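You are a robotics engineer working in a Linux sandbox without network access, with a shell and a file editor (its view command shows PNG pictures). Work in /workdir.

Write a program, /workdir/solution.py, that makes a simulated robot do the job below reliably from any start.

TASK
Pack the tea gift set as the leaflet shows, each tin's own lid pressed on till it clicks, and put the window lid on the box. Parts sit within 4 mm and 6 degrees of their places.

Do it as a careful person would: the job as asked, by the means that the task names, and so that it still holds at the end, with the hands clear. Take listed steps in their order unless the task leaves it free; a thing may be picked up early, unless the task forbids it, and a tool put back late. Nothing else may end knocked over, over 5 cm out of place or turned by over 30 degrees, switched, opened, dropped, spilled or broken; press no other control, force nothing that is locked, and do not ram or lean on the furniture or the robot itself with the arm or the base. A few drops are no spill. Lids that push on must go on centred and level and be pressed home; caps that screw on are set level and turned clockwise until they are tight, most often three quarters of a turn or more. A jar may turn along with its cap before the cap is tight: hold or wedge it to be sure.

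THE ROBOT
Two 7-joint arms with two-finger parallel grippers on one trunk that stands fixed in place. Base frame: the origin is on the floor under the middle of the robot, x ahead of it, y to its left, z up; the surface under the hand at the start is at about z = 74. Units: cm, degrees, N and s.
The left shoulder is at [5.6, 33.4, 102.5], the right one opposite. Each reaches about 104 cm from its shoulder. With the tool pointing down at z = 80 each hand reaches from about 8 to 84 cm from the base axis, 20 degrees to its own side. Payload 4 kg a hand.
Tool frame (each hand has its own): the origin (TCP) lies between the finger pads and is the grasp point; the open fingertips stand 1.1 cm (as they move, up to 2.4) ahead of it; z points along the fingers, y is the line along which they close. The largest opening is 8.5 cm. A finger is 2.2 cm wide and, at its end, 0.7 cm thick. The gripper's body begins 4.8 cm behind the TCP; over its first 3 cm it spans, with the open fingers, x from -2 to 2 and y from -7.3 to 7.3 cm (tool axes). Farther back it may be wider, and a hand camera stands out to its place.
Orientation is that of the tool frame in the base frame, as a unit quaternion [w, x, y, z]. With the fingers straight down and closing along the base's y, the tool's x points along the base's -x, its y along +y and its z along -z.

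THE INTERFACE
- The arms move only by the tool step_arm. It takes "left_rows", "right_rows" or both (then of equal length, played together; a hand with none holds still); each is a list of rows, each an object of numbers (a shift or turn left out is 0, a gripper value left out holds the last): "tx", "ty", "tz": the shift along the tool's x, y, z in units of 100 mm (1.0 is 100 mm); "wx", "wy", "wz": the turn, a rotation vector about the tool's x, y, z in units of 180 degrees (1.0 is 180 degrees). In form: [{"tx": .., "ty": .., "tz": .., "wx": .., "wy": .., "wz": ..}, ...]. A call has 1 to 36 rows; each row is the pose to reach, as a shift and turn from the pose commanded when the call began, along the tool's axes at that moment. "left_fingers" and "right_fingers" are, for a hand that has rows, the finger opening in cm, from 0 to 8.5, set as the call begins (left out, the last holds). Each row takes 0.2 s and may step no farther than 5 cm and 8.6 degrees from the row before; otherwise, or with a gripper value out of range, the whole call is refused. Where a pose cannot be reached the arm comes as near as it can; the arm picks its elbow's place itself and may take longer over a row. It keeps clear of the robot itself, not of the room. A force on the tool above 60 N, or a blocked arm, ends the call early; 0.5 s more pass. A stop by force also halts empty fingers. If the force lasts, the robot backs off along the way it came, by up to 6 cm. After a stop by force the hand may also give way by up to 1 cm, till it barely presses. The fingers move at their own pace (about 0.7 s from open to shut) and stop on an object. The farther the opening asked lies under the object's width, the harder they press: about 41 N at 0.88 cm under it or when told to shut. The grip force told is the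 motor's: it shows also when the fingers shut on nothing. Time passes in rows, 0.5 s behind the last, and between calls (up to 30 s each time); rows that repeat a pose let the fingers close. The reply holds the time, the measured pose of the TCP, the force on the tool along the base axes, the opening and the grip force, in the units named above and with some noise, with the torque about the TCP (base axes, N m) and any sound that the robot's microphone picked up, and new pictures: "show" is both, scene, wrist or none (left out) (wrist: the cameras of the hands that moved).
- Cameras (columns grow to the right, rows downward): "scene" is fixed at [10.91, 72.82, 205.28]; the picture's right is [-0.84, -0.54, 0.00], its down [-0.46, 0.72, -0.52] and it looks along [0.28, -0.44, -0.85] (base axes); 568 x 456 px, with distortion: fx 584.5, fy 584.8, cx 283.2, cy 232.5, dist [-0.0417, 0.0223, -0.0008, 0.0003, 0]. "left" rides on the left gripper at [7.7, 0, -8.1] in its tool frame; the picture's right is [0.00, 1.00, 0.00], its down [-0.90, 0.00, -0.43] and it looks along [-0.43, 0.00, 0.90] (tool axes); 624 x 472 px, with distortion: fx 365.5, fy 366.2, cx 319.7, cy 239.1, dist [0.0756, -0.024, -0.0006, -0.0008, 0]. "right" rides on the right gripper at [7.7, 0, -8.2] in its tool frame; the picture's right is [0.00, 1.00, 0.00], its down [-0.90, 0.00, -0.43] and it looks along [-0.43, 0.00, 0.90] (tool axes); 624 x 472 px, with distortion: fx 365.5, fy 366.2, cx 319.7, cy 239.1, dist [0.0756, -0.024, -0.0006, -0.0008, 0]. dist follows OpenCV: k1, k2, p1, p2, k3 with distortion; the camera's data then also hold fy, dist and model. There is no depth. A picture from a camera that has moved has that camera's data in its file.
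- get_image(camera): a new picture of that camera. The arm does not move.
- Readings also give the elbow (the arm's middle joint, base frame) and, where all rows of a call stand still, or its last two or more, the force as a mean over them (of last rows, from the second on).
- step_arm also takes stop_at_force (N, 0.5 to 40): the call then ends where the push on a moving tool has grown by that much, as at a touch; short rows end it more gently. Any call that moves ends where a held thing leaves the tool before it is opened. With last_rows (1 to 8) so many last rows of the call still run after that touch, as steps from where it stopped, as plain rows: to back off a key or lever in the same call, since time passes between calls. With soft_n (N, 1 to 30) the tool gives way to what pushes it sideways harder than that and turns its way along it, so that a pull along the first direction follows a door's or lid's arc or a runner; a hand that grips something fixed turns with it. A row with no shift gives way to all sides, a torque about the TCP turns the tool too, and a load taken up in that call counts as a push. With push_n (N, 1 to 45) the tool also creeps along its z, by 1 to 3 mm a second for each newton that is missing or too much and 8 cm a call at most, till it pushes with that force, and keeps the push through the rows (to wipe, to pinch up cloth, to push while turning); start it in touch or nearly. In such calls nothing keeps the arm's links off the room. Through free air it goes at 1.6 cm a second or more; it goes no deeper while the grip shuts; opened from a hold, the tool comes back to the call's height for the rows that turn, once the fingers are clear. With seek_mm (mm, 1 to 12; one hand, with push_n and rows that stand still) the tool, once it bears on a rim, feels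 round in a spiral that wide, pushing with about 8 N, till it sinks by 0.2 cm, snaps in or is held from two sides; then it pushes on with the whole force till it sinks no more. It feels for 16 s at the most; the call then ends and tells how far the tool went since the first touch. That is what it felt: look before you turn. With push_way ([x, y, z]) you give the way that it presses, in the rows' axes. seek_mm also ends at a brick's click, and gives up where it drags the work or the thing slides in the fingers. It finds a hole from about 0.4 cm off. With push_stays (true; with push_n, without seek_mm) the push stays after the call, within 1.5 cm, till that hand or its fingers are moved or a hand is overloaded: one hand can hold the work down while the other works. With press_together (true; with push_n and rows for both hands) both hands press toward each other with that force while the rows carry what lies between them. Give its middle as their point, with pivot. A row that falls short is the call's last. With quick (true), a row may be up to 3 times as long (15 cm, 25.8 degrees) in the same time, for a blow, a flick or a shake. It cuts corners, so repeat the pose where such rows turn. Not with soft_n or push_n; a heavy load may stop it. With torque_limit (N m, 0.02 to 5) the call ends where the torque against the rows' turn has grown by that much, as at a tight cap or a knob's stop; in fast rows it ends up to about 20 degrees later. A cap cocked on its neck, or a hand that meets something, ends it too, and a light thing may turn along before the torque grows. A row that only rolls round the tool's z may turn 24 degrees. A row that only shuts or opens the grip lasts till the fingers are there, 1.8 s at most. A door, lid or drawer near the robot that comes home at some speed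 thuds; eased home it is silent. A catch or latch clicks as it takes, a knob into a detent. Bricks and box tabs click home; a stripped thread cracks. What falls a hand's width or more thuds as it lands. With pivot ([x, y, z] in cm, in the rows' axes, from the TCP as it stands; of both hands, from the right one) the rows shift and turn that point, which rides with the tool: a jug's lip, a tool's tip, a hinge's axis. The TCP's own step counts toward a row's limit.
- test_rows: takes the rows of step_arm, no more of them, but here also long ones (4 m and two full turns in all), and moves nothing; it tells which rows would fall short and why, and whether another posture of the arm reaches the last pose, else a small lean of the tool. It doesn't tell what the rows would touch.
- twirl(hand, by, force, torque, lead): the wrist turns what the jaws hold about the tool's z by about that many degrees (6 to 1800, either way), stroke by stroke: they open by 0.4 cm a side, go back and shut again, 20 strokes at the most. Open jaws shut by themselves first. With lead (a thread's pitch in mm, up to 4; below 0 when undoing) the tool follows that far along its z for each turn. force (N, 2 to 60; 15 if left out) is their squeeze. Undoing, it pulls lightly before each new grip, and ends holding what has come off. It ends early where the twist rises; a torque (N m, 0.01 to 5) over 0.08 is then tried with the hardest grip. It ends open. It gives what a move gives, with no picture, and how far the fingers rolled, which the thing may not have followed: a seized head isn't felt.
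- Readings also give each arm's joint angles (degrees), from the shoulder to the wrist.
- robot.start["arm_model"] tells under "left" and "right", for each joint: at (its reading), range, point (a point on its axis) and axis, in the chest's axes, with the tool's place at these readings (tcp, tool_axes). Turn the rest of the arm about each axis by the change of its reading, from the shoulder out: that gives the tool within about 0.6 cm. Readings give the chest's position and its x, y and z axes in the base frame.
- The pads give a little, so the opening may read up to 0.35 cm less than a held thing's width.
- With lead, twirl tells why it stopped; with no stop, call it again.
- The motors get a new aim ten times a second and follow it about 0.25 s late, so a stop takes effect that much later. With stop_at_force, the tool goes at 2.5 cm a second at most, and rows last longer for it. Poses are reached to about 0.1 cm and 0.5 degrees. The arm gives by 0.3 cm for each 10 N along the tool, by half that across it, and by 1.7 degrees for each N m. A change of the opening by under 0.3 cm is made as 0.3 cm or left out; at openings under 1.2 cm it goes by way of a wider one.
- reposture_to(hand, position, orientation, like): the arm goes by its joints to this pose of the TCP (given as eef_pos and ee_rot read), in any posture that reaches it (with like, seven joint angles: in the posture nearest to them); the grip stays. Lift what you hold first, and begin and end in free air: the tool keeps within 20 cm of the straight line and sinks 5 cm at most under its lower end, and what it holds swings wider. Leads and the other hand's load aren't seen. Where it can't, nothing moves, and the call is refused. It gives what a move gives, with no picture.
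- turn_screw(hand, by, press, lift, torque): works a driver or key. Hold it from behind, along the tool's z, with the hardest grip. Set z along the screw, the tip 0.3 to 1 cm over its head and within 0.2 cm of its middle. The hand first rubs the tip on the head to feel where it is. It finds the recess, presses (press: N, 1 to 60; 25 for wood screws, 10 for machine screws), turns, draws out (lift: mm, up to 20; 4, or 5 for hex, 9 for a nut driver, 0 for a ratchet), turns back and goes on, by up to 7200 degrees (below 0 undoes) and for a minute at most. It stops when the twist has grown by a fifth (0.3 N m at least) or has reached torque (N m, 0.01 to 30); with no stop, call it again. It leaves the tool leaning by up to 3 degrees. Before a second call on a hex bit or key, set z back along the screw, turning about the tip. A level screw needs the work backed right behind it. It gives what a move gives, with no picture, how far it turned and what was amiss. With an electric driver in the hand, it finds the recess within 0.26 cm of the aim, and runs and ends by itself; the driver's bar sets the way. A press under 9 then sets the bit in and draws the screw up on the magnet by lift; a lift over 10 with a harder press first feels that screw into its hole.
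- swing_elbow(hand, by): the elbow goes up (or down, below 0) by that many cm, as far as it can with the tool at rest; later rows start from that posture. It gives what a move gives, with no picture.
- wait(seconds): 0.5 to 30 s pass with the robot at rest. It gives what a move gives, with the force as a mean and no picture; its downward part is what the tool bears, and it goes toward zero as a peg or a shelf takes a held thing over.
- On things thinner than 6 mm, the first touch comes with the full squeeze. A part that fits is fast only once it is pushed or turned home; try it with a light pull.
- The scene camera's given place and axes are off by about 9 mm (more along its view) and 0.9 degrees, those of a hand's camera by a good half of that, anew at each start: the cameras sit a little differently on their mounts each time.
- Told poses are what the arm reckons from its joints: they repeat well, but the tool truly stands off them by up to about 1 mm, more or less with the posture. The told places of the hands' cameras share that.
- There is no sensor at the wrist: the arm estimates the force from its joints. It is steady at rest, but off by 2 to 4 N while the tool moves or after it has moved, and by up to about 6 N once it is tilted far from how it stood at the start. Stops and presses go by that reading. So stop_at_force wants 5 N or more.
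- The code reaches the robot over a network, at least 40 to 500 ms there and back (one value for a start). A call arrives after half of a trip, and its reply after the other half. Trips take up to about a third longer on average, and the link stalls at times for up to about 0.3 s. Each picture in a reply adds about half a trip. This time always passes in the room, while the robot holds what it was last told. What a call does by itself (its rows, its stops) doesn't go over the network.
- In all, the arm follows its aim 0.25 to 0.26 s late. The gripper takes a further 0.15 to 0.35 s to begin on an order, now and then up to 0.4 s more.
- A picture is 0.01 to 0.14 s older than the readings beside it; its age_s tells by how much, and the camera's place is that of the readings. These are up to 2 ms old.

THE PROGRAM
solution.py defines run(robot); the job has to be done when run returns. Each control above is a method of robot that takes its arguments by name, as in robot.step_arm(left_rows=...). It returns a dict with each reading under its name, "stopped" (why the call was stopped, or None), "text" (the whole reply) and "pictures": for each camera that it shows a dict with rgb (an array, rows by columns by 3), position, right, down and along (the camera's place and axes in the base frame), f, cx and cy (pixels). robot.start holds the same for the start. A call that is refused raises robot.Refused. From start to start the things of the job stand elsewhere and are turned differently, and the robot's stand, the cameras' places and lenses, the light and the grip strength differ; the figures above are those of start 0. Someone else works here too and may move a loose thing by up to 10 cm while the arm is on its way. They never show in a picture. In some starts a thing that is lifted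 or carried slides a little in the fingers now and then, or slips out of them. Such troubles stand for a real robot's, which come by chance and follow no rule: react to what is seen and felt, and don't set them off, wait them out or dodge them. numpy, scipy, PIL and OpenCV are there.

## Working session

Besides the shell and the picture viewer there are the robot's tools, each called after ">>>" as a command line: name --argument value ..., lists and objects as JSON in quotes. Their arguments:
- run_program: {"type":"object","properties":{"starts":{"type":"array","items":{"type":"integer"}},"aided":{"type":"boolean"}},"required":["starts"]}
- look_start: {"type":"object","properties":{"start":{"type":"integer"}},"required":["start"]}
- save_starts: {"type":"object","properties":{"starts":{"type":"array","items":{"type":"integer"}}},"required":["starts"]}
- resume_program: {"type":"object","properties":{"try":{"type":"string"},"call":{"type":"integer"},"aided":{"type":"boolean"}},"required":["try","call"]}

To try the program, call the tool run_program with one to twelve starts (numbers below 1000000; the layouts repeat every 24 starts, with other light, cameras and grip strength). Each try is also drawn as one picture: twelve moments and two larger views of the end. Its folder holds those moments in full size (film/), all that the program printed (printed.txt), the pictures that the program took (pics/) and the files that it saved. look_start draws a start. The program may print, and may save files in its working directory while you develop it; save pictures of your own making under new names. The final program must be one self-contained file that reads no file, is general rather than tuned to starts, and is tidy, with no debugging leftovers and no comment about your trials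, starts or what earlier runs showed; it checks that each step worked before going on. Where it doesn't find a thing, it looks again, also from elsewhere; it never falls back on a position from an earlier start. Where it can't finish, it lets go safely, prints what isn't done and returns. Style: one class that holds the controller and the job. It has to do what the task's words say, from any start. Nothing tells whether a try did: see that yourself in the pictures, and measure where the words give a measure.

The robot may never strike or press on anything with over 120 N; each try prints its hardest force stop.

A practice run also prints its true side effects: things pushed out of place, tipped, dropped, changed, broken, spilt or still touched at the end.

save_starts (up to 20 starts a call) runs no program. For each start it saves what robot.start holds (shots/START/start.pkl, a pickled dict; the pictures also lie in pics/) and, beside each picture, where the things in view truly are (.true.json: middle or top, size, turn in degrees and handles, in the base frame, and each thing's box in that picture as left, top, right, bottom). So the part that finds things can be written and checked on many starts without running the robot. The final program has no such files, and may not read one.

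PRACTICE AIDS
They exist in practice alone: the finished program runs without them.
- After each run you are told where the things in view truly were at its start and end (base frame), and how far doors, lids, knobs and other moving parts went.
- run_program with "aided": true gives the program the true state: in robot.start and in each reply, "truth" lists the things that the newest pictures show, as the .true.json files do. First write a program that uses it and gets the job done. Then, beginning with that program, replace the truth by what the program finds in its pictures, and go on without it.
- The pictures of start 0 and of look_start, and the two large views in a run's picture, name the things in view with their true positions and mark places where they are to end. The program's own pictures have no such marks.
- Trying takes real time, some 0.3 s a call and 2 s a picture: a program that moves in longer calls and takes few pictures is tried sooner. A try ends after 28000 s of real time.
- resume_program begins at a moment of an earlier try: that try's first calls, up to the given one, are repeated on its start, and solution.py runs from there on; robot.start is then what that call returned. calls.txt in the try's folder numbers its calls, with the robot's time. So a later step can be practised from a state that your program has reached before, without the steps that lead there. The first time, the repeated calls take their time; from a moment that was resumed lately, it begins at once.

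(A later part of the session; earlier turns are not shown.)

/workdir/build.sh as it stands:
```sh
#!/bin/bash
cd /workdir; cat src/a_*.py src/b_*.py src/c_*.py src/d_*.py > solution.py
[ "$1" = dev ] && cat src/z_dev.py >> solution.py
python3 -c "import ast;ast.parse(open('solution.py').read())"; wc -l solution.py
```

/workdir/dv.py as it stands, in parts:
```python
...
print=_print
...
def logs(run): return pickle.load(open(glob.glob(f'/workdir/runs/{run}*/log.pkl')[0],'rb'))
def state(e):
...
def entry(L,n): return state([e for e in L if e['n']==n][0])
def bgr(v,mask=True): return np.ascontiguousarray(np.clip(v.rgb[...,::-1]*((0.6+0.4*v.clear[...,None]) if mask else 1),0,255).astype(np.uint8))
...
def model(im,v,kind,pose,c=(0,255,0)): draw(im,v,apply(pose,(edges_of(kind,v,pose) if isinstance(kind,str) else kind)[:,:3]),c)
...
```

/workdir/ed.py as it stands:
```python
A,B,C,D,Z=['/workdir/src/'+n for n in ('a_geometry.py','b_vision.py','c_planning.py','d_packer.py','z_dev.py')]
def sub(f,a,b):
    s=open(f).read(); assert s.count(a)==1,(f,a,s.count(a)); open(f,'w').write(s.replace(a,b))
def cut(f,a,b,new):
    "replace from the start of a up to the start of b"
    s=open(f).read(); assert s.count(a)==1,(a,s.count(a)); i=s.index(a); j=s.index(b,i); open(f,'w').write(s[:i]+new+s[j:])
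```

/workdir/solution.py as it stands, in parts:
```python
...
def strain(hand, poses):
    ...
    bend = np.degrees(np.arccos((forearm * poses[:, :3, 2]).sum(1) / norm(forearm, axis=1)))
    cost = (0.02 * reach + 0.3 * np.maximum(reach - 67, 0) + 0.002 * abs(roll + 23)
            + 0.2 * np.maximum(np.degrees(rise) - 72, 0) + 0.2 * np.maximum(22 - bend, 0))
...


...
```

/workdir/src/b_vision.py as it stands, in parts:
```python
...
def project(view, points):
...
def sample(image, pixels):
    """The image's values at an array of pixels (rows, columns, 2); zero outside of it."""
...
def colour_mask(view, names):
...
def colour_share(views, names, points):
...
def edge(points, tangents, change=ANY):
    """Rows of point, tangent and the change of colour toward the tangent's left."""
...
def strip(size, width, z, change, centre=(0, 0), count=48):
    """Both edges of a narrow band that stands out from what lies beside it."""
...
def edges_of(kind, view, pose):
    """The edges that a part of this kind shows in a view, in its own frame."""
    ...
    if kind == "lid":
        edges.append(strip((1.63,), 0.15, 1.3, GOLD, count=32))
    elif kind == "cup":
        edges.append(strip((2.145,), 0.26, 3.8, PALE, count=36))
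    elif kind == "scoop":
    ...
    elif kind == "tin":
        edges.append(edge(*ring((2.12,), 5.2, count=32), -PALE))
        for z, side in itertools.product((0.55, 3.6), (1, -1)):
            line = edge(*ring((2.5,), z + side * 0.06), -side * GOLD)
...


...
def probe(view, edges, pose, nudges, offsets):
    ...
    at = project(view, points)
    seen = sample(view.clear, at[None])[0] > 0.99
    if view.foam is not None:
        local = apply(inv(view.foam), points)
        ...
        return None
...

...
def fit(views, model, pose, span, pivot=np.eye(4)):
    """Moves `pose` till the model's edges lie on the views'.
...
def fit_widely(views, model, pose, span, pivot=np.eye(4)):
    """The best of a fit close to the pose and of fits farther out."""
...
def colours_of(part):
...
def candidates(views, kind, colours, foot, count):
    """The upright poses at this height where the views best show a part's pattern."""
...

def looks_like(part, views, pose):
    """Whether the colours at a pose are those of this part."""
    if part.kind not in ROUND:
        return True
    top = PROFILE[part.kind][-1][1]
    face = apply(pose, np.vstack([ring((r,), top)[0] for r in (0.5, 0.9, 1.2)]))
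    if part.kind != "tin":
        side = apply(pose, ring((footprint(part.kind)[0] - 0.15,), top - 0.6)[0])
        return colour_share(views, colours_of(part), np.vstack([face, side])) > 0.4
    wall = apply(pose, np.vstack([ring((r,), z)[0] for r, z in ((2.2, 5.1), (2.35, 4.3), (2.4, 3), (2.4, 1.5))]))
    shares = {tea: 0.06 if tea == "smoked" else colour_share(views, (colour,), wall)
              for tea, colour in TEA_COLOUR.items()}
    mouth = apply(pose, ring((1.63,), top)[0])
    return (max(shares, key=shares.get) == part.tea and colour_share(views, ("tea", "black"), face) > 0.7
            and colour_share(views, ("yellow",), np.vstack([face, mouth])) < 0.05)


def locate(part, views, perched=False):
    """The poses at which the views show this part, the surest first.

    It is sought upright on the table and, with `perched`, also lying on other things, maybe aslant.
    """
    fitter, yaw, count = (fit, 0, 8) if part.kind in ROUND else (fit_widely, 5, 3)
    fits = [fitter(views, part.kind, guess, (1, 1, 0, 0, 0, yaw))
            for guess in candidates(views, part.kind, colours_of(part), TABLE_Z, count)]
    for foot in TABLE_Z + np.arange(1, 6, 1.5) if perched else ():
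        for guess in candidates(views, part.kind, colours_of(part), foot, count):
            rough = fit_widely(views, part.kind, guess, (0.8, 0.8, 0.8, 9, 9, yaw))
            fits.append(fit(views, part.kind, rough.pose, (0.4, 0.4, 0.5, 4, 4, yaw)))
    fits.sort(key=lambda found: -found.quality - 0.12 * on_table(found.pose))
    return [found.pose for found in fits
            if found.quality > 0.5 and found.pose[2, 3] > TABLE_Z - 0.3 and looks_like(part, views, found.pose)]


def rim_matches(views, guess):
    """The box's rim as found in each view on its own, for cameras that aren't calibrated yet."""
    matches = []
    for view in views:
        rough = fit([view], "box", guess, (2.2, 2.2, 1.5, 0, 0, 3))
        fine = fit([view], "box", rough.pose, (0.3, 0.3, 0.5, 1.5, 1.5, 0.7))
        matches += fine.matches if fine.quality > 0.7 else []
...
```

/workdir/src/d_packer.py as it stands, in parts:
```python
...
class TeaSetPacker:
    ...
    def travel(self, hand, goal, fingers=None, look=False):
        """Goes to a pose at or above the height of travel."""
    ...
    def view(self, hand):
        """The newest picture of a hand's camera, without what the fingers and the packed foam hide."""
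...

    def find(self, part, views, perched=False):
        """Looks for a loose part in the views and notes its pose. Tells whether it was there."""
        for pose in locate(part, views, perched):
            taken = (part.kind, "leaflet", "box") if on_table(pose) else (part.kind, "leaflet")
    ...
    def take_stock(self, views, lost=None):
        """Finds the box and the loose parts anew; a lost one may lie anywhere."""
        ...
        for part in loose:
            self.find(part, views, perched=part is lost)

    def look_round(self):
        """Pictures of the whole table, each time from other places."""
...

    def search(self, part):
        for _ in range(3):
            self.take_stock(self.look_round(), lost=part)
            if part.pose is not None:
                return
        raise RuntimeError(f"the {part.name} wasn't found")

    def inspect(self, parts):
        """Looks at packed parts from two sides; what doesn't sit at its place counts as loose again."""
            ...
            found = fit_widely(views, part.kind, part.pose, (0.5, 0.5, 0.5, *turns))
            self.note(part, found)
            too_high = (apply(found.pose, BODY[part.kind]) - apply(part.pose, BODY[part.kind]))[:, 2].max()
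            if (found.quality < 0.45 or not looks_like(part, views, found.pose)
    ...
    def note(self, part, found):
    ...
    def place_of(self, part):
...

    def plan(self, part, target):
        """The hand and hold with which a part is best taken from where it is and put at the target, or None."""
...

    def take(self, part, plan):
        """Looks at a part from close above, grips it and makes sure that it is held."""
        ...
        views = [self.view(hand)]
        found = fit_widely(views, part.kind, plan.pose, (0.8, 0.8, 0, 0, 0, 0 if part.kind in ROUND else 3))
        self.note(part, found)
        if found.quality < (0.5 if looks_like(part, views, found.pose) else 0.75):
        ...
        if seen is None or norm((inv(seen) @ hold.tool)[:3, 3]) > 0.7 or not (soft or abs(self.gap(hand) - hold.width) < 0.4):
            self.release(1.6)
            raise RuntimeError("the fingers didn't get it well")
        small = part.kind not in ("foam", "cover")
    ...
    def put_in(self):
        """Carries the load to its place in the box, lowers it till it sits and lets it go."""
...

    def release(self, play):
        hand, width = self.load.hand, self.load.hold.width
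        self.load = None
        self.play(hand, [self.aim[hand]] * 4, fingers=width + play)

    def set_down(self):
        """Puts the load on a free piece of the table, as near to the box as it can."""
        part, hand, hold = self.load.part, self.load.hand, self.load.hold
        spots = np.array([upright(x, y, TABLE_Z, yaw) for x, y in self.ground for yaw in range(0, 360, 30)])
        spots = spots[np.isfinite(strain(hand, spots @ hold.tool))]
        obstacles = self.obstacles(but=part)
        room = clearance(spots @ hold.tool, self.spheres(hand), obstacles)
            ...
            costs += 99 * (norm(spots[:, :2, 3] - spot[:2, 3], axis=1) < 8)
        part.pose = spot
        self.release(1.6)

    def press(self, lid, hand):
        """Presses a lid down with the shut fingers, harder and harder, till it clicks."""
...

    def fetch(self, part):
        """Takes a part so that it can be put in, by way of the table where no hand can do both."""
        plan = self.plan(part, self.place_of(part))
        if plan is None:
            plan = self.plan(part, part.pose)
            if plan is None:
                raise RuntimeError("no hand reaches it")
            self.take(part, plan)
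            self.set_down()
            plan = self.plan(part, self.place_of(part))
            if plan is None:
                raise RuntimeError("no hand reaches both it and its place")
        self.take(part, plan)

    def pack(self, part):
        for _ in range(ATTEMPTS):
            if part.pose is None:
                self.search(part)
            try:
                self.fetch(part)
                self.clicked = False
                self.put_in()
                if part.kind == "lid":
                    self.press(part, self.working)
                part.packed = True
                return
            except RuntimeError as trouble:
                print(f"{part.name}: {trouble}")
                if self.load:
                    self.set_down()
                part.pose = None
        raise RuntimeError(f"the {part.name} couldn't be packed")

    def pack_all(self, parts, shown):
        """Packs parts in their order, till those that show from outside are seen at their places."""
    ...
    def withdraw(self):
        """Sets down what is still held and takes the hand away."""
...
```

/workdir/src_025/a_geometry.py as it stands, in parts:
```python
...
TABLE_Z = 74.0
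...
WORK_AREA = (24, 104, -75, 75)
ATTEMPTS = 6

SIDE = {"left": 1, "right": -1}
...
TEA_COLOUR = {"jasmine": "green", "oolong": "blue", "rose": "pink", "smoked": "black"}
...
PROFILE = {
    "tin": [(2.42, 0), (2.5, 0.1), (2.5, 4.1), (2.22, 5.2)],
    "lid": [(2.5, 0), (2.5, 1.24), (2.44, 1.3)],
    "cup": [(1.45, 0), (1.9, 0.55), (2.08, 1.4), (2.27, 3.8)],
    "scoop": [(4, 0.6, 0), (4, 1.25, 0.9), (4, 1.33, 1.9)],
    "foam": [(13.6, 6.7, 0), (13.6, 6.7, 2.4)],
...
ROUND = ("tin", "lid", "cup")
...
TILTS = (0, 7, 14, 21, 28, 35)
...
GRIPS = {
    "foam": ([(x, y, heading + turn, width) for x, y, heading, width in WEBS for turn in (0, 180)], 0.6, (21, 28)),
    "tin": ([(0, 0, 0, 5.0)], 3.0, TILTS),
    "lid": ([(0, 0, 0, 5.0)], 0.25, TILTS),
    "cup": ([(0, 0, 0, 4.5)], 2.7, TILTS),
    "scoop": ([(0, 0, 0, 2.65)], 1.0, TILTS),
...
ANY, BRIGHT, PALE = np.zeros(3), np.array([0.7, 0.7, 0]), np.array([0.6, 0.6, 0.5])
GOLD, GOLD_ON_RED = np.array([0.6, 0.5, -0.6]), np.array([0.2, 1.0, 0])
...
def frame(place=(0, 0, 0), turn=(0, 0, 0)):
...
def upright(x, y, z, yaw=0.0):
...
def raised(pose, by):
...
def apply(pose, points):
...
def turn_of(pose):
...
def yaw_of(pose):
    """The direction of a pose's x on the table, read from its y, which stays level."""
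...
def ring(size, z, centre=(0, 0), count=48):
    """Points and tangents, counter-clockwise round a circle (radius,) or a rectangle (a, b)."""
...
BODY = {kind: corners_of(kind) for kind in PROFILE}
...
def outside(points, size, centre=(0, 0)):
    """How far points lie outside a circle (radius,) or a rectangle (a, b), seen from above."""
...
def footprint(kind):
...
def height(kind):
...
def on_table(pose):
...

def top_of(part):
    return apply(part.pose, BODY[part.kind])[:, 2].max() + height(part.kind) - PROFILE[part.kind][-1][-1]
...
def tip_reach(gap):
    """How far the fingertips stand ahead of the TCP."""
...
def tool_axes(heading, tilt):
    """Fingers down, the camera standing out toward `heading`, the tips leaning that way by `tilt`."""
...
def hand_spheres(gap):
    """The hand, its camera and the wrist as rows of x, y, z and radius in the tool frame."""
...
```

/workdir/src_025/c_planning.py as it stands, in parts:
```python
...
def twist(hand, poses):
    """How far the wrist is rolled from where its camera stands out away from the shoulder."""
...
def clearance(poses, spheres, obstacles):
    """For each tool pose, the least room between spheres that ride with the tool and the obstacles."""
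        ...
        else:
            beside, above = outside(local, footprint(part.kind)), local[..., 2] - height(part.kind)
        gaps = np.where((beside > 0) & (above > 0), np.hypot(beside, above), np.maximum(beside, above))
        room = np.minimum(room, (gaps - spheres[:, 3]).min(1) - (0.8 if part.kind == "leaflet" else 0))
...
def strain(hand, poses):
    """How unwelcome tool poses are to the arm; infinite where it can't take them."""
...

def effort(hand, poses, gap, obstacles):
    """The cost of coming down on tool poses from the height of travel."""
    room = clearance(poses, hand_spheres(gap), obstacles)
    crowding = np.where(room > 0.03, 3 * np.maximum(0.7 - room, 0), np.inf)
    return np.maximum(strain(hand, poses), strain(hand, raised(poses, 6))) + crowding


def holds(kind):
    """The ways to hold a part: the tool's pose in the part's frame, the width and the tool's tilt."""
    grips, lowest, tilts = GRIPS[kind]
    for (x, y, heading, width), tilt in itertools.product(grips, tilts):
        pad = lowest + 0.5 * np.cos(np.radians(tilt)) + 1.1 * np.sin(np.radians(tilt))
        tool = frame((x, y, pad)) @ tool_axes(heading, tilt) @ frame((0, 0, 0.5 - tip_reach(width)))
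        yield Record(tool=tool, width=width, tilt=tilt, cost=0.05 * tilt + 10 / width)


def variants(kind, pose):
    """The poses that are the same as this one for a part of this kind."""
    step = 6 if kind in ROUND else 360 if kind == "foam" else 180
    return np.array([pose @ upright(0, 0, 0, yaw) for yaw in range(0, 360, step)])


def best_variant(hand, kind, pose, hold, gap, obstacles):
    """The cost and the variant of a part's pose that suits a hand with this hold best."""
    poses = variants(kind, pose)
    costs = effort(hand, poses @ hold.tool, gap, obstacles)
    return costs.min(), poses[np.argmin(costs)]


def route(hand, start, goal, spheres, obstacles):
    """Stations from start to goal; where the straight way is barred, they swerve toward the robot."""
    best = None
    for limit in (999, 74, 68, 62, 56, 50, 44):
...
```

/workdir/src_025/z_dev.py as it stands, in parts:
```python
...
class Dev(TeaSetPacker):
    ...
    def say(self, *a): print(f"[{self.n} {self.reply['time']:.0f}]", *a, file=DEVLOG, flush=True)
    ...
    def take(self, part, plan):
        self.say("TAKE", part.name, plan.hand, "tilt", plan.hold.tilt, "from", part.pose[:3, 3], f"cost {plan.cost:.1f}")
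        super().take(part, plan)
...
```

View /workdir/view/a.png

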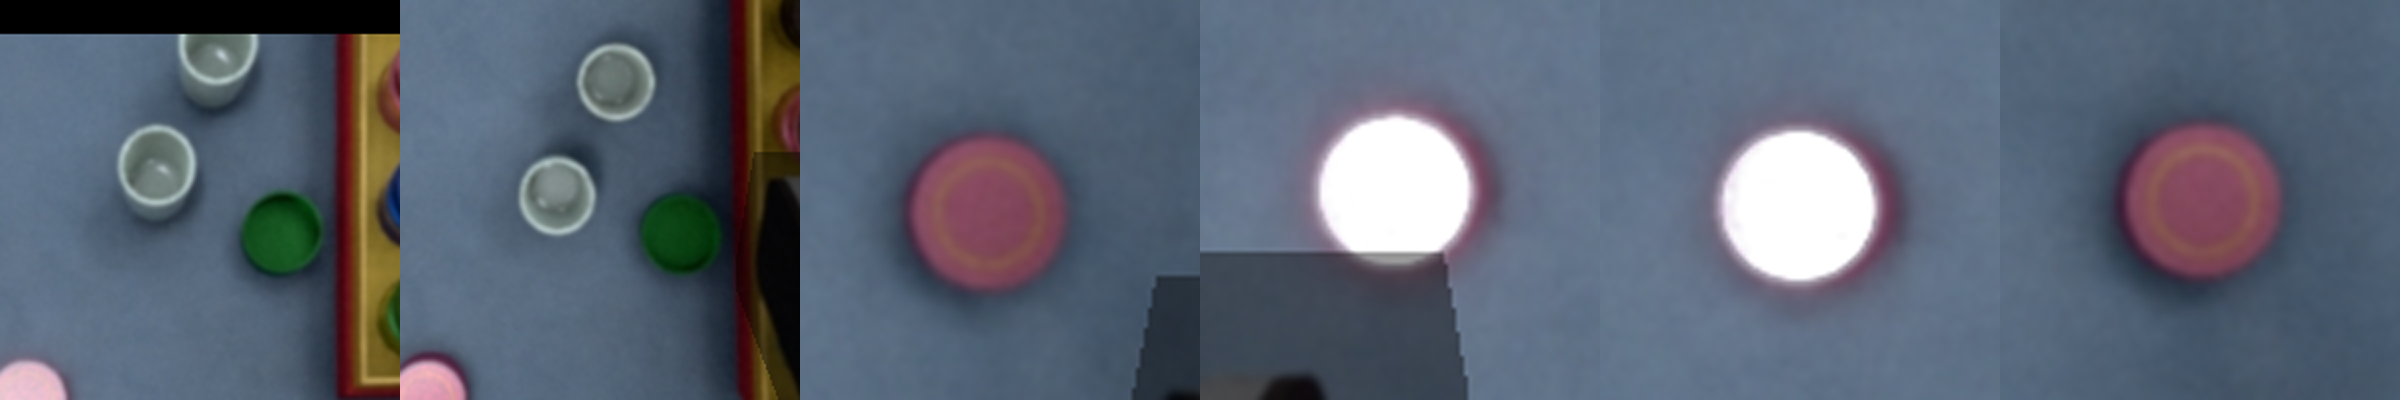

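```bash
cd /workdir
cat > /tmp/e.py <<'E'
import sys; sys.path.insert(0,'/workdir')
from ed import *
sub(B,'''    seen = sample(view.clear, at[None])[0] > 0.99
''','''    burnt = sample(colour_mask(view, ("glare",)), at + [[(3, 0)], [(-3, 0)], [(0, 3)], [(0, -3)]]).min(0)
    seen = (sample(view.clear, at[None])[0] > 0.99) & (burnt < 0.5)
''')
sub(B,"strip((1.63,), 0.15, 1.3, GOLD, count=32)","strip((1.63,), 0.15, 1.3, GOLD, count=22)")
sub(B,'''    elif kind == "cup":
        edges.append(strip''','''    elif kind == "cup" and eye[2] > 3.8:
        edges.append(strip''')
sub(B,'''        edges.append(edge(*ring((2.12,), 5.2, count=32), -PALE))
''','''        if eye[2] > 5.2:
            edges.append(edge(*ring((2.12,), 5.2, count=32), -PALE))
''')
sub(A,'''def top_of(part):''','''def toppled(pose):
    return pose[2, 2] < 0.7


def rested(kind, pose, level):
    """The same pose, with the part's lowest point at this level."""
    return raised(pose, level - apply(pose, BODY[kind])[:, 2].min())


def on_its_side(kind, pose, heading):
    """The pose of a round part that lies where it stands in `pose`, its top pointing toward `heading`."""
    lying = pose @ upright(0, 0, 0, heading) @ frame(turn=(0, 90, 0)) @ frame((0, 0, -height(kind) / 2))
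    return rested(kind, lying, pose[2, 3])


def level_axes(kind, pose):
    """The frame of the table's axes in the part's middle, as seen from the part."""
    return inv(pose) @ frame(apply(pose, (0, 0, height(kind) / 2)))


def top_of(part):''')
cut(B,"def looks_like(","def rim_matches",'''def looks_like(part, views, pose):
    """Whether the colours at a pose are those of this part."""
    if part.kind not in ROUND:
        return True
    top = PROFILE[part.kind][-1][1]
    face = apply(pose, np.vstack([ring((r,), top)[0] for r in (0.5, 0.9, 1.2)]))
    if part.kind != "tin":
        side = apply(pose, ring((footprint(part.kind)[0] - 0.15,), top - 0.6)[0])
        return colour_share(views, colours_of(part), np.vstack([face, side])) > 0.4
    wall = apply(pose, np.vstack([ring((r,), z)[0] for r, z in ((2.2, 5.1), (2.35, 4.3), (2.4, 3), (2.4, 1.5))]))
    shares = {tea: 0.06 if tea == "smoked" else colour_share(views, (colour,), wall)
              for tea, colour in TEA_COLOUR.items()}
    if max(shares, key=shares.get) != part.tea:
        return False
    if toppled(pose):
        return colour_share(views, colours_of(part), wall) > 0.4
    mouth = apply(pose, ring((1.63,), top)[0])
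    return (colour_share(views, ("tea", "black"), face) > 0.7
            and colour_share(views, ("yellow",), np.vstack([face, mouth])) < 0.05)


def fit_freely(views, kind, guess, turn):
    """Fits a part that may be anywhere near the guess and aslant; it may be turned by `turn` on the table."""
    rough = fit_widely(views, kind, guess, (0.8, 0.8, 0.8, 9, 9, turn), level_axes(kind, guess))
    return fit(views, kind, rough.pose, (0.4, 0.4, 0.5, 4, 4, min(turn, 5)), level_axes(kind, rough.pose))


def locate(part, views, fallen=False):
    """The poses at which the views show this part, the surest first.

    It is sought upright on the table and, if it may have fallen, also on other things and on its side.
    """
    kind, colours = part.kind, colours_of(part)
    fitter, yaw, count = (fit, 0, 8) if kind in ROUND else (fit_widely, 5, 3)
    fits = [fitter(views, kind, guess, (1, 1, 0, 0, 0, yaw))
            for guess in candidates(views, kind, colours, TABLE_Z, count)]
    for foot in TABLE_Z + np.arange(0, 6, 1.4) if fallen else ():
        for guess in candidates(views, kind, colours, foot, count):
            fits.append(fit_freely(views, kind, guess, yaw))
            lying = [on_its_side(kind, guess, heading) for heading in range(0, 360, 30) if kind in ("tin", "cup")]
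            if lying and looks_like(part, views, lying[0]):
                rough = max((fit(views, kind, pose, (1, 1, 0, 0, 0, 15), level_axes(kind, pose)) for pose in lying),
                            key=lambda found: found.quality)
                fits.append(fit_freely(views, kind, rough.pose, 8))
    fits.sort(key=lambda found: -found.quality - 0.12 * on_table(found.pose))
    return [found.pose for found in fits if found.quality > 0.5 and looks_like(part, views, found.pose)
            and apply(found.pose, BODY[kind])[:, 2].min() > TABLE_Z - 0.4]


''')
sub(D,"def find(self, part, views, perched=False):","def find(self, part, views, fallen=False):")
sub(D,"locate(part, views, perched)","locate(part, views, fallen)")
sub(D,"perched=part is lost","fallen=part is lost")
E
python3 /tmp/e.py; cat > t21.py <<'E'
"usage: t21.py RUN N partname: offline search on the 8 pictures up to call N"
from dv import *
import os
L=[e for e in logs(sys.argv[1]) if e['n']<=int(sys.argv[2])][-8:]
V=[state(e)[1] for e in L]; s=state(L[-1])[0]
part=[p for p in s.parts if p.name==sys.argv[3]][0]
t0=time.time(); P=locate(part,V,True); print('cpu',round(time.time()-t0))
for p in P[:int(sys.argv[4]) if len(sys.argv)>4 else 5]:
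    print(apply(p,(0,0,height(part.kind)/2)),'axis',p[:3,2],f"q {fit(V,part.kind,p,(0.01,0.01,0,0,0,0)).quality:.2f}")
ims=[]
for v in V:
    if not P: break
    c=project(v,apply(P[0],(0,0,2))).astype(int)
    if 20<c[0]<600 and 20<c[1]<450:
        im=bgr(v); model(im,v,part.kind,P[0]); r=50 if part.kind in ROUND else 200
        ims.append(cv2.resize(np.pad(im,((r,r),(r,r),(0,0)))[c[1]:c[1]+2*r,c[0]:c[0]+2*r],(350,350),interpolation=cv2.INTER_CUBIC))
os.system('rm -f view/a.png')
if ims: cv2.imwrite('view/a.png',np.hstack(ims[:5]))
E
python3 t21.py 027_start130 42 "rose lid"; python3 t21.py 027_start131 134 "rose tin"; python3 t21.py 027_start132 69 "jasmine tin"; python3 t21.py 027_start130 162 "smoked tin";  python3 t21.py 027_start130 145 "smoked tin"
```

```text
cpu 5
[38.98  2.76 74.65] axis [0. 0. 1.] q 0.73
[38.9   2.69 74.42] axis [-0.01  0.02  1.  ] q 0.65
[38.96  2.75 76.06] axis [-0.01  0.08  1.  ] q 0.54
cpu 18
[58.23 -8.59 80.09] axis [-0.    0.32  0.95] q 0.77
[58.23 -8.55 80.05] axis [0.01 0.29 0.96] q 0.75
[58.22 -8.55 80.06] axis [0.01 0.29 0.96] q 0.75
[58.23 -8.45 80.02] axis [0.01 0.22 0.98] q 0.66
cpu 15
[ 50.97 -16.7   76.58] axis [-0.44 -0.9  -0.02] q 0.65
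[ 50.98 -16.7   76.57] axis [-0.43 -0.9  -0.03] q 0.64
cpu 21
[76.1  11.58 76.52] axis [ 0.34 -0.94 -0.02] q 0.72
[76.09 11.58 76.53] axis [ 0.33 -0.94 -0.02] q 0.67
[ 64.35 -12.45  81.69] axis [-0.23 -0.01  0.97] q 0.55
cpu 19
[76.31 11.59 76.55] axis [ 0.34 -0.94 -0.01] q 0.70
```

View /workdir/view/a.png

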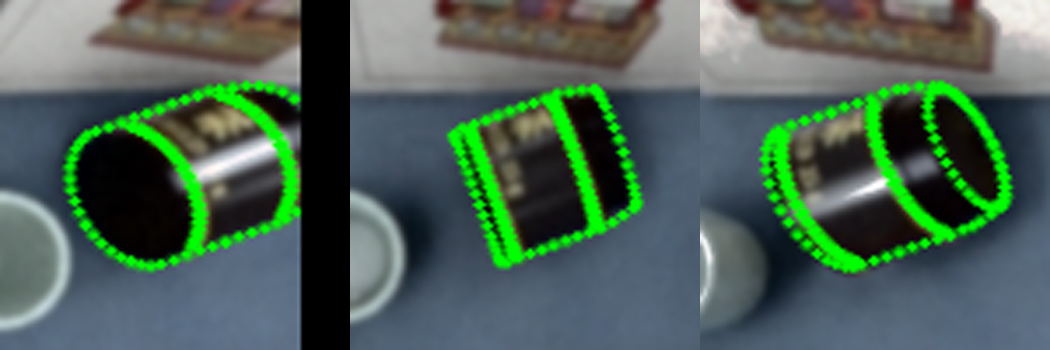

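```bash
cd /workdir && cat > /tmp/e.py <<'E'
import sys; sys.path.insert(0,'/workdir')
from ed import *
sub(A,"ATTEMPTS = 6","ATTEMPTS = 8")
sub(C,'''            beside, above = outside(local, footprint(part.kind)), local[..., 2] - height(part.kind)
''','''            half = height(part.kind) / 2
            beside, above = outside(local, footprint(part.kind)), abs(local[..., 2] - half) - half
''')
cut(C,"def effort(","def variants(",'''def effort(hand, poses, gap, obstacles):
    """The cost of coming down on tool poses from the height of travel."""
    spheres = hand_spheres(gap)
    room = clearance(poses, spheres, obstacles)
    lowest = (poses[:, 2, :3] @ spheres[:, :3].T - spheres[:, 3]).min(1) + poses[:, 2, 3]
    crowding = np.where((room > 0.03) & (lowest > TABLE_Z), 3 * np.maximum(0.7 - room, 0), np.inf)
    return np.maximum(strain(hand, poses), strain(hand, raised(poses, 6))) + crowding + 15 * abs(poses[:, 2, 1])


def holds(kind):
    """The ways to hold a part: the tool's pose in the part's frame, the width, and the part's lean when set down."""
    grips, lowest, tilts = GRIPS[kind]
    for (x, y, heading, width), tilt in itertools.product(grips, tilts):
        pad = lowest + 0.5 * np.cos(np.radians(tilt)) + 1.1 * np.sin(np.radians(tilt))
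        tool = frame((x, y, pad)) @ tool_axes(heading, tilt) @ frame((0, 0, 0.5 - tip_reach(width)))
        yield Record(tool=tool, width=width, lean=np.eye(4), cost=0.05 * tilt + 10 / width)


def righting_holds(kind):
    """The ways to hold a toppled part: across, to turn it up as far as the tool tilts, or end to end, to move it."""
    middle, width = frame((0, 0, height(kind) / 2)), 2 * footprint(kind)[0] - 0.2 * (kind == "cup")
    pad = frame((0, 0, 1.2 - tip_reach(width)))
    for tilt in range(-90, 121, 10):
        lean = tilt - np.clip(tilt, -20, 70)
        yield Record(tool=middle @ tool_axes(0, tilt) @ pad, width=width, lean=frame(turn=(0, lean, 0)),
                     cost=0.12 * abs(lean))
    for tilt, side in itertools.product(TILTS, (90, -90)):
        yield Record(tool=middle @ frame(turn=(side, 0, 0)) @ tool_axes(0, tilt) @ pad, width=height(kind),
                     lean=frame(turn=(-side, 0, 0)), cost=12)


''')
cut(D,"    def search(self, part):","    def inspect(self",'''    def search(self, part):
        self.take_stock(self.look_round(), lost=part)
        if part.pose is None:
            raise RuntimeError("it wasn't found")

''')
cut(D,"    def plan(self, part, target):","    def take(self",'''    def plan(self, part, target=None):
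        """The hand and hold with which a part is best taken from where it is and put at the target, or None."""
        obstacles, plans = self.obstacles(but=part), []
        for hand, hold in itertools.product(SIDE, (righting_holds if toppled(part.pose) else holds)(part.kind)):
            cost, pose = best_variant(hand, part.kind, part.pose, hold, hold.width + 1.6, obstacles)
            if cost < np.inf and target is not None:
                cost += best_variant(hand, part.kind, target, hold, hold.width + 0.5, obstacles)[0]
            plans.append(Record(hand=hand, hold=hold, pose=pose, cost=cost + hold.cost))
        return min((plan for plan in plans if plan.cost < np.inf), key=lambda plan: plan.cost, default=None)

''')
sub(D,'''        found = fit_widely(views, part.kind, plan.pose, (0.8, 0.8, 0, 0, 0, 0 if part.kind in ROUND else 3))
''','''        turn = 0 if part.kind in ROUND and not toppled(plan.pose) else 3
        found = fit_widely(views, part.kind, plan.pose, (0.8, 0.8, 0, 0, 0, turn), level_axes(part.kind, plan.pose))
''')
sub(D,'''        spots = np.array([upright(x, y, TABLE_Z, yaw) for x, y in self.ground for yaw in range(0, 360, 30)])
''','''        lean = rested(part.kind, hold.lean, TABLE_Z)
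        spots = np.array([upright(x, y, 0, yaw) for x, y in self.ground for yaw in range(0, 360, 30)]) @ lean
''')
sub(D,'''        part.pose = spot
        self.release(1.6)''','''        self.release(1.6)
        part.pose = None if toppled(part.pose) else spot''')
cut(D,"    def fetch(self, part):","    def pack_all(",'''    def fetch(self, part):
        """Takes a part so that it can be put in; by way of the table if it has fallen or no hand can do both."""
        for _ in range(4):
            if part.pose is None:
                self.search(part)
            plan = self.plan(part, self.place_of(part)) if on_table(part.pose) else None
            if plan:
                return self.take(part, plan)
            plan = self.plan(part)
            if plan is None:
                raise RuntimeError("no hand reaches it")
            self.take(part, plan)
            self.set_down()
        raise RuntimeError("no hand reaches both it and its place")

    def pack(self, part):
        for _ in range(ATTEMPTS):
            try:
                self.fetch(part)
                self.clicked = False
                self.put_in()
                if part.kind == "lid":
                    self.press(part, self.working)
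                part.packed = True
                return
            except RuntimeError as trouble:
                print(f"{part.name}: {trouble}")
                if self.load:
                    self.set_down()
                part.pose = None
        raise RuntimeError(f"the {part.name} couldn't be packed")

''')
sub(Z,'"tilt", plan.hold.tilt, "from"','"tilt", round(np.degrees(np.arcsin((plan.pose @ plan.hold.tool)[2, 0]))), "lean", turn_of(plan.hold.lean), "from"')
sub(Z,"    def release(self, play):\n        part = self.load.part; super().release(play)\n",'''    def set_down(self):
        part = self.load.part; super().set_down(); h = self.working
        self.say("  SET DOWN", part.name, self.tool(h)[:3, 3], "heading", round(yaw_of(self.tool(h))), self.reply[h + "_joint angles"])
    def release(self, play):
        part = self.load.part; super().release(play)
''')
E
python3 /tmp/e.py; cat > /tmp/a.py <<'E'
import sys; sys.path.insert(0,'/workdir')
from dv import *
for run,n,name in (('027_start132',69,'jasmine tin'),('027_start130',145,'smoked tin'),('027_start131',134,'rose tin')):
    L=[e for e in logs(run) if e['n']<=n][-8:]
    V=[state(e)[1] for e in L]; s=state(L[-1])[0]
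    part=[p for p in s.parts if p.name==name][0]
    s.take_stock(V,part); t0=time.time(); p=s.plan(part); print(time.time()-t0)
    if p: T=p.pose@p.hold.tool; print(p.hand,p.cost,turn_of(p.hold.lean),p.hold.width,'tool',T[:3,3],'z',T[:3,2],'y',T[:3,1],twist(p.hand,T))
    else: print(None)
E
python3 /tmp/a.py
```

```text
0.7334306240081787
left 3.9532716624325115 [ 0. 10.  0.] 5.0 tool [ 50.9  -16.85  77.46] z [ 0.08  0.17 -0.98] y [-0.9   0.44  0.  ] -67.89754970510108
0.6952412128448486
left 12.48658935005256 [ 0. 30.  0.] 5.0 tool [75.94 11.62 77.37] z [ 0.42 -0.03 -0.91] y [-0.87 -0.31 -0.39] -52.8689778543785
0.12351274490356445
left 3.349052952396236 [0. 0. 0.] 5.0 tool [58.23 -7.8  82.46] z [ 0.   -0.32 -0.95] y [-1.  0. -0.] -51.962117567856865
```

```bash
cd /workdir && python3 - <<'E'
import pickle
for r in ('027_start132','027_start130'):
    print([e['n'] for e in pickle.load(open(f'runs/{r}/log.pkl','rb')) if 50<e['n']<70 or 125<e['n']<146])
E
sed -n '50,58p' runs/027_start132/calls.txt | tr '\n' ';'; cat > e1.py <<'E'
def exp(self):
    self.pack(self.tins["jasmine"])
    self.withdraw()
E
python3 resume.py 027_start132 55 e1.py
```

```text
[54, 56, 58, 60, 63, 65, 67, 69]
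[53, 55, 59, 62, 65, 67, 69, 130, 132, 134, 136, 139, 141, 143, 145]
50 178.6 s step_arm;51 181.3 s step_arm;52 181.6 s get_image;53 181.9 s get_image;54 186.4 s step_arm;55 189.9 s reposture_to;56 192.2 s step_arm;57 197.6 s reposture_to;58 198.8 s step_arm;Traceback (most recent call last):
  File "/workdir/resume.py", line 5, in <module>
    st=[e for e in L if e['n']==n][0]['state']
       ~~~~~~~~~~~~~~~~~~~~~~~~~~~^^^
IndexError: list index out of range
```

```bash
cd /workdir && python3 resume.py 027_start132 54 e1.py
```

```text
1489 solution.py
```

>>> resume_program --try "027_start132" --call 56 --aided true

```text
start 132: the program ran to its end; ended at 418 s after 57 calls; force stops 0; side effects: none; picture: runs/028_start132/film.png
truly, at the start (base frame, cm): tea set box middle [46.7, -3.6, 76.0], turned 161.0 degrees; foam insert middle [62.3, 36.6, 75.2], turned 177.0 degrees; jasmine tea tin middle [57.5, -22.7, 76.6], turned -148.0 degrees; oolong tea tin middle [72.2, 10.1, 76.6], turned 134.0 degrees; rose tea tin middle [66.8, -29.1, 76.6], turned -16.0 degrees; smoked tea tin middle [74.2, 19.9, 76.6], turned 28.0 degrees; tasting cup middle [70.5, -5.4, 75.9], turned -75.0 degrees; tasting cup middle [46.3, -21.1, 75.9], turned -7.0 degrees; tasting cup middle [45.8, 19.0, 75.9], turned -113.0 degrees; bamboo scoop middle [40.5, -31.4, 74.9], turned -171.0 degrees; window lid middle [66.7, -52.8, 77.2], turned -180.0 degrees; jasmine tin lid middle [64.4, 18.6, 74.6], turned -162.0 degrees; oolong tin lid middle [74.8, -15.3, 74.6], turned -5.0 degrees; rose tin lid middle [55.1, 18.0, 74.6], turned 69.0 degrees; smoked tin lid middle [73.4, -37.4, 74.6], turned -61.0 degrees
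truly, at the end (base frame, cm): tea set box middle [47.0, -3.7, 76.0], turned 162.0 degrees; foam insert middle [47.0, -3.7, 75.6], turned -18.0 degrees; jasmine tea tin middle [38.5, 2.4, 77.0], turned -110.0 degrees; oolong tea tin middle [72.2, 10.1, 76.6], turned 134.0 degrees; rose tea tin middle [66.8, -29.1, 76.6], turned -16.0 degrees; smoked tea tin middle [74.2, 19.9, 76.6], turned 28.0 degrees; tasting cup middle [70.5, -5.4, 75.9], turned -75.0 degrees; tasting cup middle [46.3, -21.1, 75.9], turned -7.0 degrees; bamboo scoop middle [40.5, -31.4, 74.9], turned -171.0 degrees; window lid middle [66.7, -52.8, 77.2], turned -180.0 degrees; jasmine tin lid middle [64.4, 18.6, 74.6], turned -162.0 degrees; oolong tin lid middle [74.8, -15.3, 74.6], turned -5.0 degrees; rose tin lid middle [55.1, 18.0, 74.6], turned 69.0 degrees; smoked tin lid middle [73.4, -37.4, 74.6], turned -61.0 degrees
```

```bash
cd /workdir && cut -c1-210 runs/028_start132/dev.txt; python3 - <<'E'
import cv2,os
os.system('rm -f view/a.png'); cv2.imwrite('view/a.png',cv2.imread('runs/028_start132/film.png')[:600])
E
```

```text
[71 235] STOCK box [-0.06 -0.12  0.  ] dyaw -0.2 tilt 0.0/0 missing [] lost ('jasmine tin', array([ 52.1 , -14.37,  76.63]), np.float64(90.9))
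[71 235] TAKE jasmine tin left tilt -11 lean [ 0. 10.  0.] from [ 52.1  -14.37  76.63] cost 3.9
[72 269]   note jasmine tin q 0.54 [-0.15 -0.11  0.  ] tilt 90.9
[75 277]   load q 0.61 moved [ 0.23 -0.03 -0.28] [-0.  0.  0.] | fit [-0.08  0.06 -0.13] tilt 90.9/90 | before [-0.17 -0.21  0.09] tilt 90.9/90 gap 4.96
[79 293]     left at [56.67 27.25 77.51] e [-0.    0.02  0.52] F [-0.2, -1.4, 3.3] ): touch 
[80 295]   SET DOWN jasmine tin [56.67 27.26 77.51] heading 150 [-56.2, 87.6, -45.7, 132.5, 32.0, -50.2, 63.5]
[99 349] STOCK box [-0.02 -0.1   0.  ] dyaw -0.2 tilt 0.0/0 missing [] lost ('jasmine tin', array([57.07, 26.92, 74.  ]), np.float64(0.0))
[99 349] TAKE jasmine tin left tilt 0 lean [0. 0. 0.] from [57.07 26.92 74.  ] cost 4.8
[101 386]   note jasmine tin q 0.83 [ 0.02 -0.04  0.  ] tilt 0.0
[104 393]   load q 0.72 moved [-0.04 -0.11 -0.05] [-0. -0. -0.] | fit [-0.1  -0.08 -0.05] tilt 0.1/1 | before [-0. -0.  0.] tilt 0.1/1 gap 4.96
[106 401]   load q 0.88 moved [-0.03  0.13 -0.1 ] [-0. -0. -0.] | fit [ 0.01  0.01 -0.11] tilt 0.0/1 | before [-0.12  0.09  0.04] tilt 0.0/1 gap 4.96
[106 401]   note jasmine tin q 1.00  tilt 0.0
[106 401]   target box-true [-0.11 -0.03  0.  ] dyaw -0.1 tilt 0.0/0 | local [-0. -0.] | local-true [-0.11 -0.13  0.  ] dyaw -0.1 tilt 0.0/0
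[108 408]     left at [38.38  2.34 79.56] e [-0.01 -0.02  0.27] F [-0.8, 0.9, 1.7] ): touch 
[108 408]   load q 0.88 moved [ 0.04 -0.03  0.05] [-0.  0. -0.] | fit [-0.04  0.   -0.08] tilt 0.0/1 | before [-0.03 -0.03 -0.08] tilt 0.0/1 gap 4.96
```

View /workdir/view/a.png

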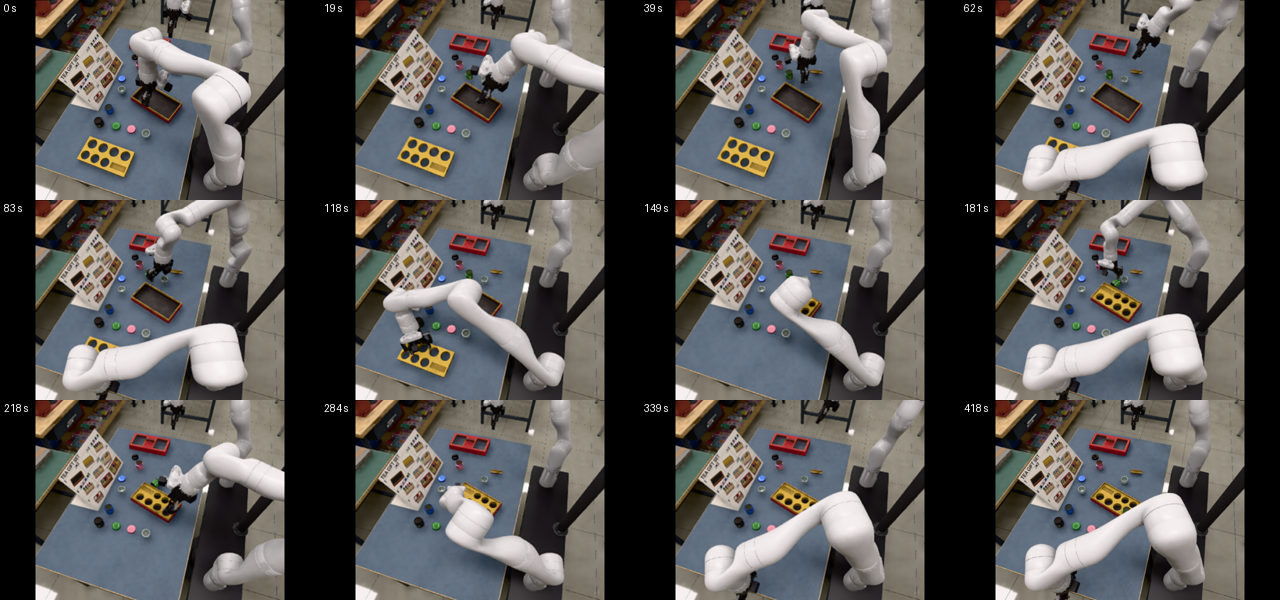

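```bash
cd /workdir; cat >> dv.py <<'E'
def show_fit(v,kind,found,r=110,size=440):
    "crop with model points: green matched, red not"
    im=bgr(v); c=project(v,apply(found.pose,(0,0,height(kind)/2))).astype(int); k=size/(2*r)
    im=cv2.resize(np.pad(im,((r+300,r+300),(r+300,r+300),(0,0)))[c[1]+300:c[1]+300+2*r,c[0]+300:c[0]+300+2*r],(size,size),interpolation=cv2.INTER_CUBIC)
    for pts,col in ((edges_of(kind,v,found.pose)[:,:3],(0,0,255)),(np.vstack([m[1] for m in found.matches if m[0] is v]+[np.zeros((0,3))]),(0,255,0))):
        for p in (project(v,apply(found.pose,pts))-c+r+0.5)*k: cv2.circle(im,tuple(int(x) for x in np.clip(p,-999,9999)),1,col,-1)
    cv2.putText(im,f'{found.quality:.2f}',(5,20),0,0.6,(255,255,255),2); return im
def out(ims,n=4):
    import os; os.system('rm -f /workdir/view/a.png'); ims=list(ims); ims+=[ims[0]*0]*(-len(ims)%n if len(ims)>n else 0)
    cv2.imwrite('/workdir/view/a.png',np.vstack([np.hstack(ims[i:i+n]) for i in range(0,len(ims),n)]))
E
cat > /tmp/a.py <<'E'
import sys; sys.path.insert(0,'/workdir')
from dv import *
L=logs('028_start132'); ims=[]
for n in (72,75,104):
    s,v=entry(L,n); p=s.tins['jasmine']
    f=fit_widely([v],'tin',p.pose,(0.8,0.8,0.4,0,0,3),level_axes('tin',p.pose)); ims.append(show_fit(v,'tin',f,80,560))
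out(ims)
E
python3 /tmp/a.py
```

```text
(no output)
```

View /workdir/view/a.png

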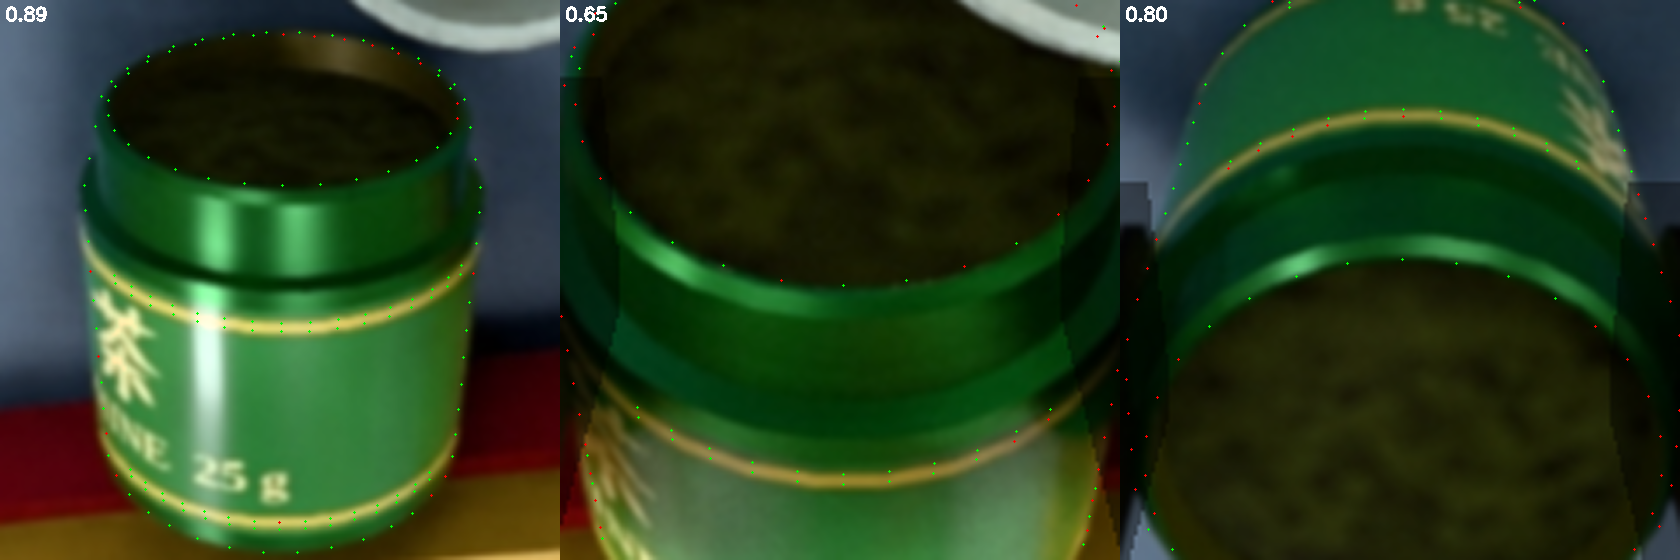

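```bash
cd /workdir && cat > /tmp/e.py <<'E'
import sys; sys.path.insert(0,'/workdir')
from ed import *
cut(D,"        turn = 0 if part.kind in ROUND and not toppled","        self.note(part, found)\n        if found.quality < (0.5",'''        span = (0, 0, 0, 0 if part.kind in ROUND else 3) if on_table(plan.pose) else (0.3, 2, 2, 3)
        found = fit_widely(views, part.kind, plan.pose, (0.8, 0.8, *span), level_axes(part.kind, plan.pose))
''')
E
python3 /tmp/e.py; cat > e1.py <<'E'
def exp(self):
    self.pack(self.tins["smoked"])
    self.withdraw()
E
python3 resume.py 027_start130 130 e1.py
```

```text
1489 solution.py
```

>>> resume_program --try "027_start130" --call 132 --aided true

```text
start 130: the program ran to its end; ended at 633 s after 59 calls; force stops 0; side effects: none; picture: runs/029_start130/film.png
truly, at the start (base frame, cm): tea set box middle [59.8, -1.3, 76.0], turned -88.0 degrees; foam insert middle [76.0, 40.9, 75.2], turned -174.0 degrees; jasmine tea tin middle [78.3, -31.9, 76.6], turned 28.0 degrees; oolong tea tin middle [47.6, 19.3, 76.6], turned 24.0 degrees; rose tea tin middle [72.7, -13.7, 76.6], turned 105.0 degrees; smoked tea tin middle [63.9, 22.3, 76.6], turned 106.0 degrees; tasting cup middle [73.2, 18.8, 75.9], turned -39.0 degrees; tasting cup middle [73.0, 0.9, 75.9], turned -22.0 degrees; tasting cup middle [52.0, 29.2, 75.9], turned 11.0 degrees; bamboo scoop middle [43.7, -9.6, 74.9], turned -174.0 degrees; window lid middle [54.4, -49.0, 77.2], turned -16.0 degrees; jasmine tin lid middle [86.3, 26.5, 74.6], turned -10.0 degrees; oolong tin lid middle [57.1, -23.6, 74.6], turned -176.0 degrees; rose tin lid middle [38.9, 2.7, 74.6], turned -65.0 degrees; smoked tin lid middle [49.0, -26.9, 74.6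], turned -73.0 degrees
truly, at the end (base frame, cm): tea set box middle [59.8, -1.4, 76.0], turned -87.0 degrees; foam insert middle [59.9, -1.3, 75.6], turned -87.0 degrees; jasmine tea tin middle [62.6, 8.8, 77.0], turned 63.0 degrees; oolong tea tin middle [62.9, 2.0, 77.0], turned 34.0 degrees; rose tea tin middle [63.3, -4.4, 77.0], turned 113.0 degrees; smoked tea tin middle [63.7, -11.1, 77.0], turned -108.0 degrees; tasting cup middle [73.2, 0.7, 75.9], turned -25.0 degrees; tasting cup middle [52.0, 29.2, 75.9], turned 11.0 degrees; bamboo scoop middle [43.7, -9.6, 74.9], turned -174.0 degrees; window lid middle [54.4, -49.0, 77.2], turned -16.0 degrees; oolong tin lid middle [57.1, -23.6, 74.6], turned -176.0 degrees; rose tin lid middle [38.9, 2.7, 74.6], turned -65.0 degrees; smoked tin lid middle [49.0, -26.9, 74.6], turned -73.0 degrees
```

```bash
cd /workdir && cut -c1-210 runs/029_start130/dev.txt
```

```text
[147 449] STOCK box [0.04 0.04 0.  ] dyaw 0.1 tilt 0.0/0 missing [] lost ('smoked tin', array([75.26, 14.01, 76.57]), np.float64(90.6))
[147 449] TAKE smoked tin left tilt -1 lean [ 0. 20.  0.] from [75.26 14.01 76.57] cost 11.3
[149 478]   note smoked tin q 0.88 [ 0.2   0.15 -0.31] tilt 90.7
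[152 485]   load q 0.78 moved [-0.04  0.08  0.04] [ 0. -0.  0.] | fit [ 0.17  0.12 -0.19] tilt 90.8/90 | before [ 0.11  0.14 -0.26] tilt 90.8/90 gap 4.88
[157 504]   SET DOWN smoked tin [47.97 20.87 77.39] heading -150 [87.0, 76.0, 37.1, 126.8, -88.8, -32.2, -17.3]
[176 566] STOCK box [0.02 0.05 0.  ] dyaw 0.1 tilt 0.0/0 missing [] lost ('smoked tin', array([47.75, 20.85, 74.  ]), np.float64(0.0))
[176 566] TAKE smoked tin left tilt 28 lean [0. 0. 0.] from [47.75 20.85 74.  ] cost 5.6
[178 604]   note smoked tin q 0.67 [ 0.13 -0.    0.  ] tilt 0.0
[181 611]   load q 0.69 moved [-0.02  0.14 -0.09] [0. 0. 0.] | fit [ 0.13  0.11 -0.09] tilt 0.0/1 | before [0.03 0.01 0.  ] tilt 0.0/1 gap 4.96
[183 616]   load q 0.64 moved [ 0.01 -0.   -0.03] [ 0. -0. -0.] | fit [ 0.11  0.06 -0.09] tilt 0.3/1 | before [0.12 0.06 0.02] tilt 0.3/1 gap 4.96
[183 616]   note smoked tin q 1.00  tilt 0.0
[183 616]   target box-true [0.12 0.08 0.  ] dyaw 0.3 tilt 0.0/0 | local [0.07 0.05] | local-true [0.09 0.03 0.  ] dyaw 0.3 tilt 0.0/0
[185 622]     left at [ 63.22 -10.59  79.77] e [ 0.05 -0.01  0.39] F [-1.7, 1.7, 3.2]  
[185 622]   load q 0.63 moved [0.02 0.   0.  ] [0. 0. 0.] | fit [ 0.11  0.13 -0.05] tilt 0.1/0 | before [0.11 0.12 0.04] tilt 0.1/0 gap 4.96
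```

```bash
cd /workdir && python3 - <<'E'
from ed import *
sub(C,"cost = (0.02 * reach + 0.3 * np.maximum(reach - 67, 0) + 0.002 * abs(roll + 23)","cost = (0.02 * reach + 0.3 * np.maximum(abs(reach - 50) - 17, 0) + 0.002 * abs(roll + 23)")
E
./build.sh dev; (echo 'CHANCE = dict(foam=1, tin=0.5, cover=1); SHARE = (0.1, 0.75)'; cat sab.py) >> solution.py
```

```text
1489 solution.py
```

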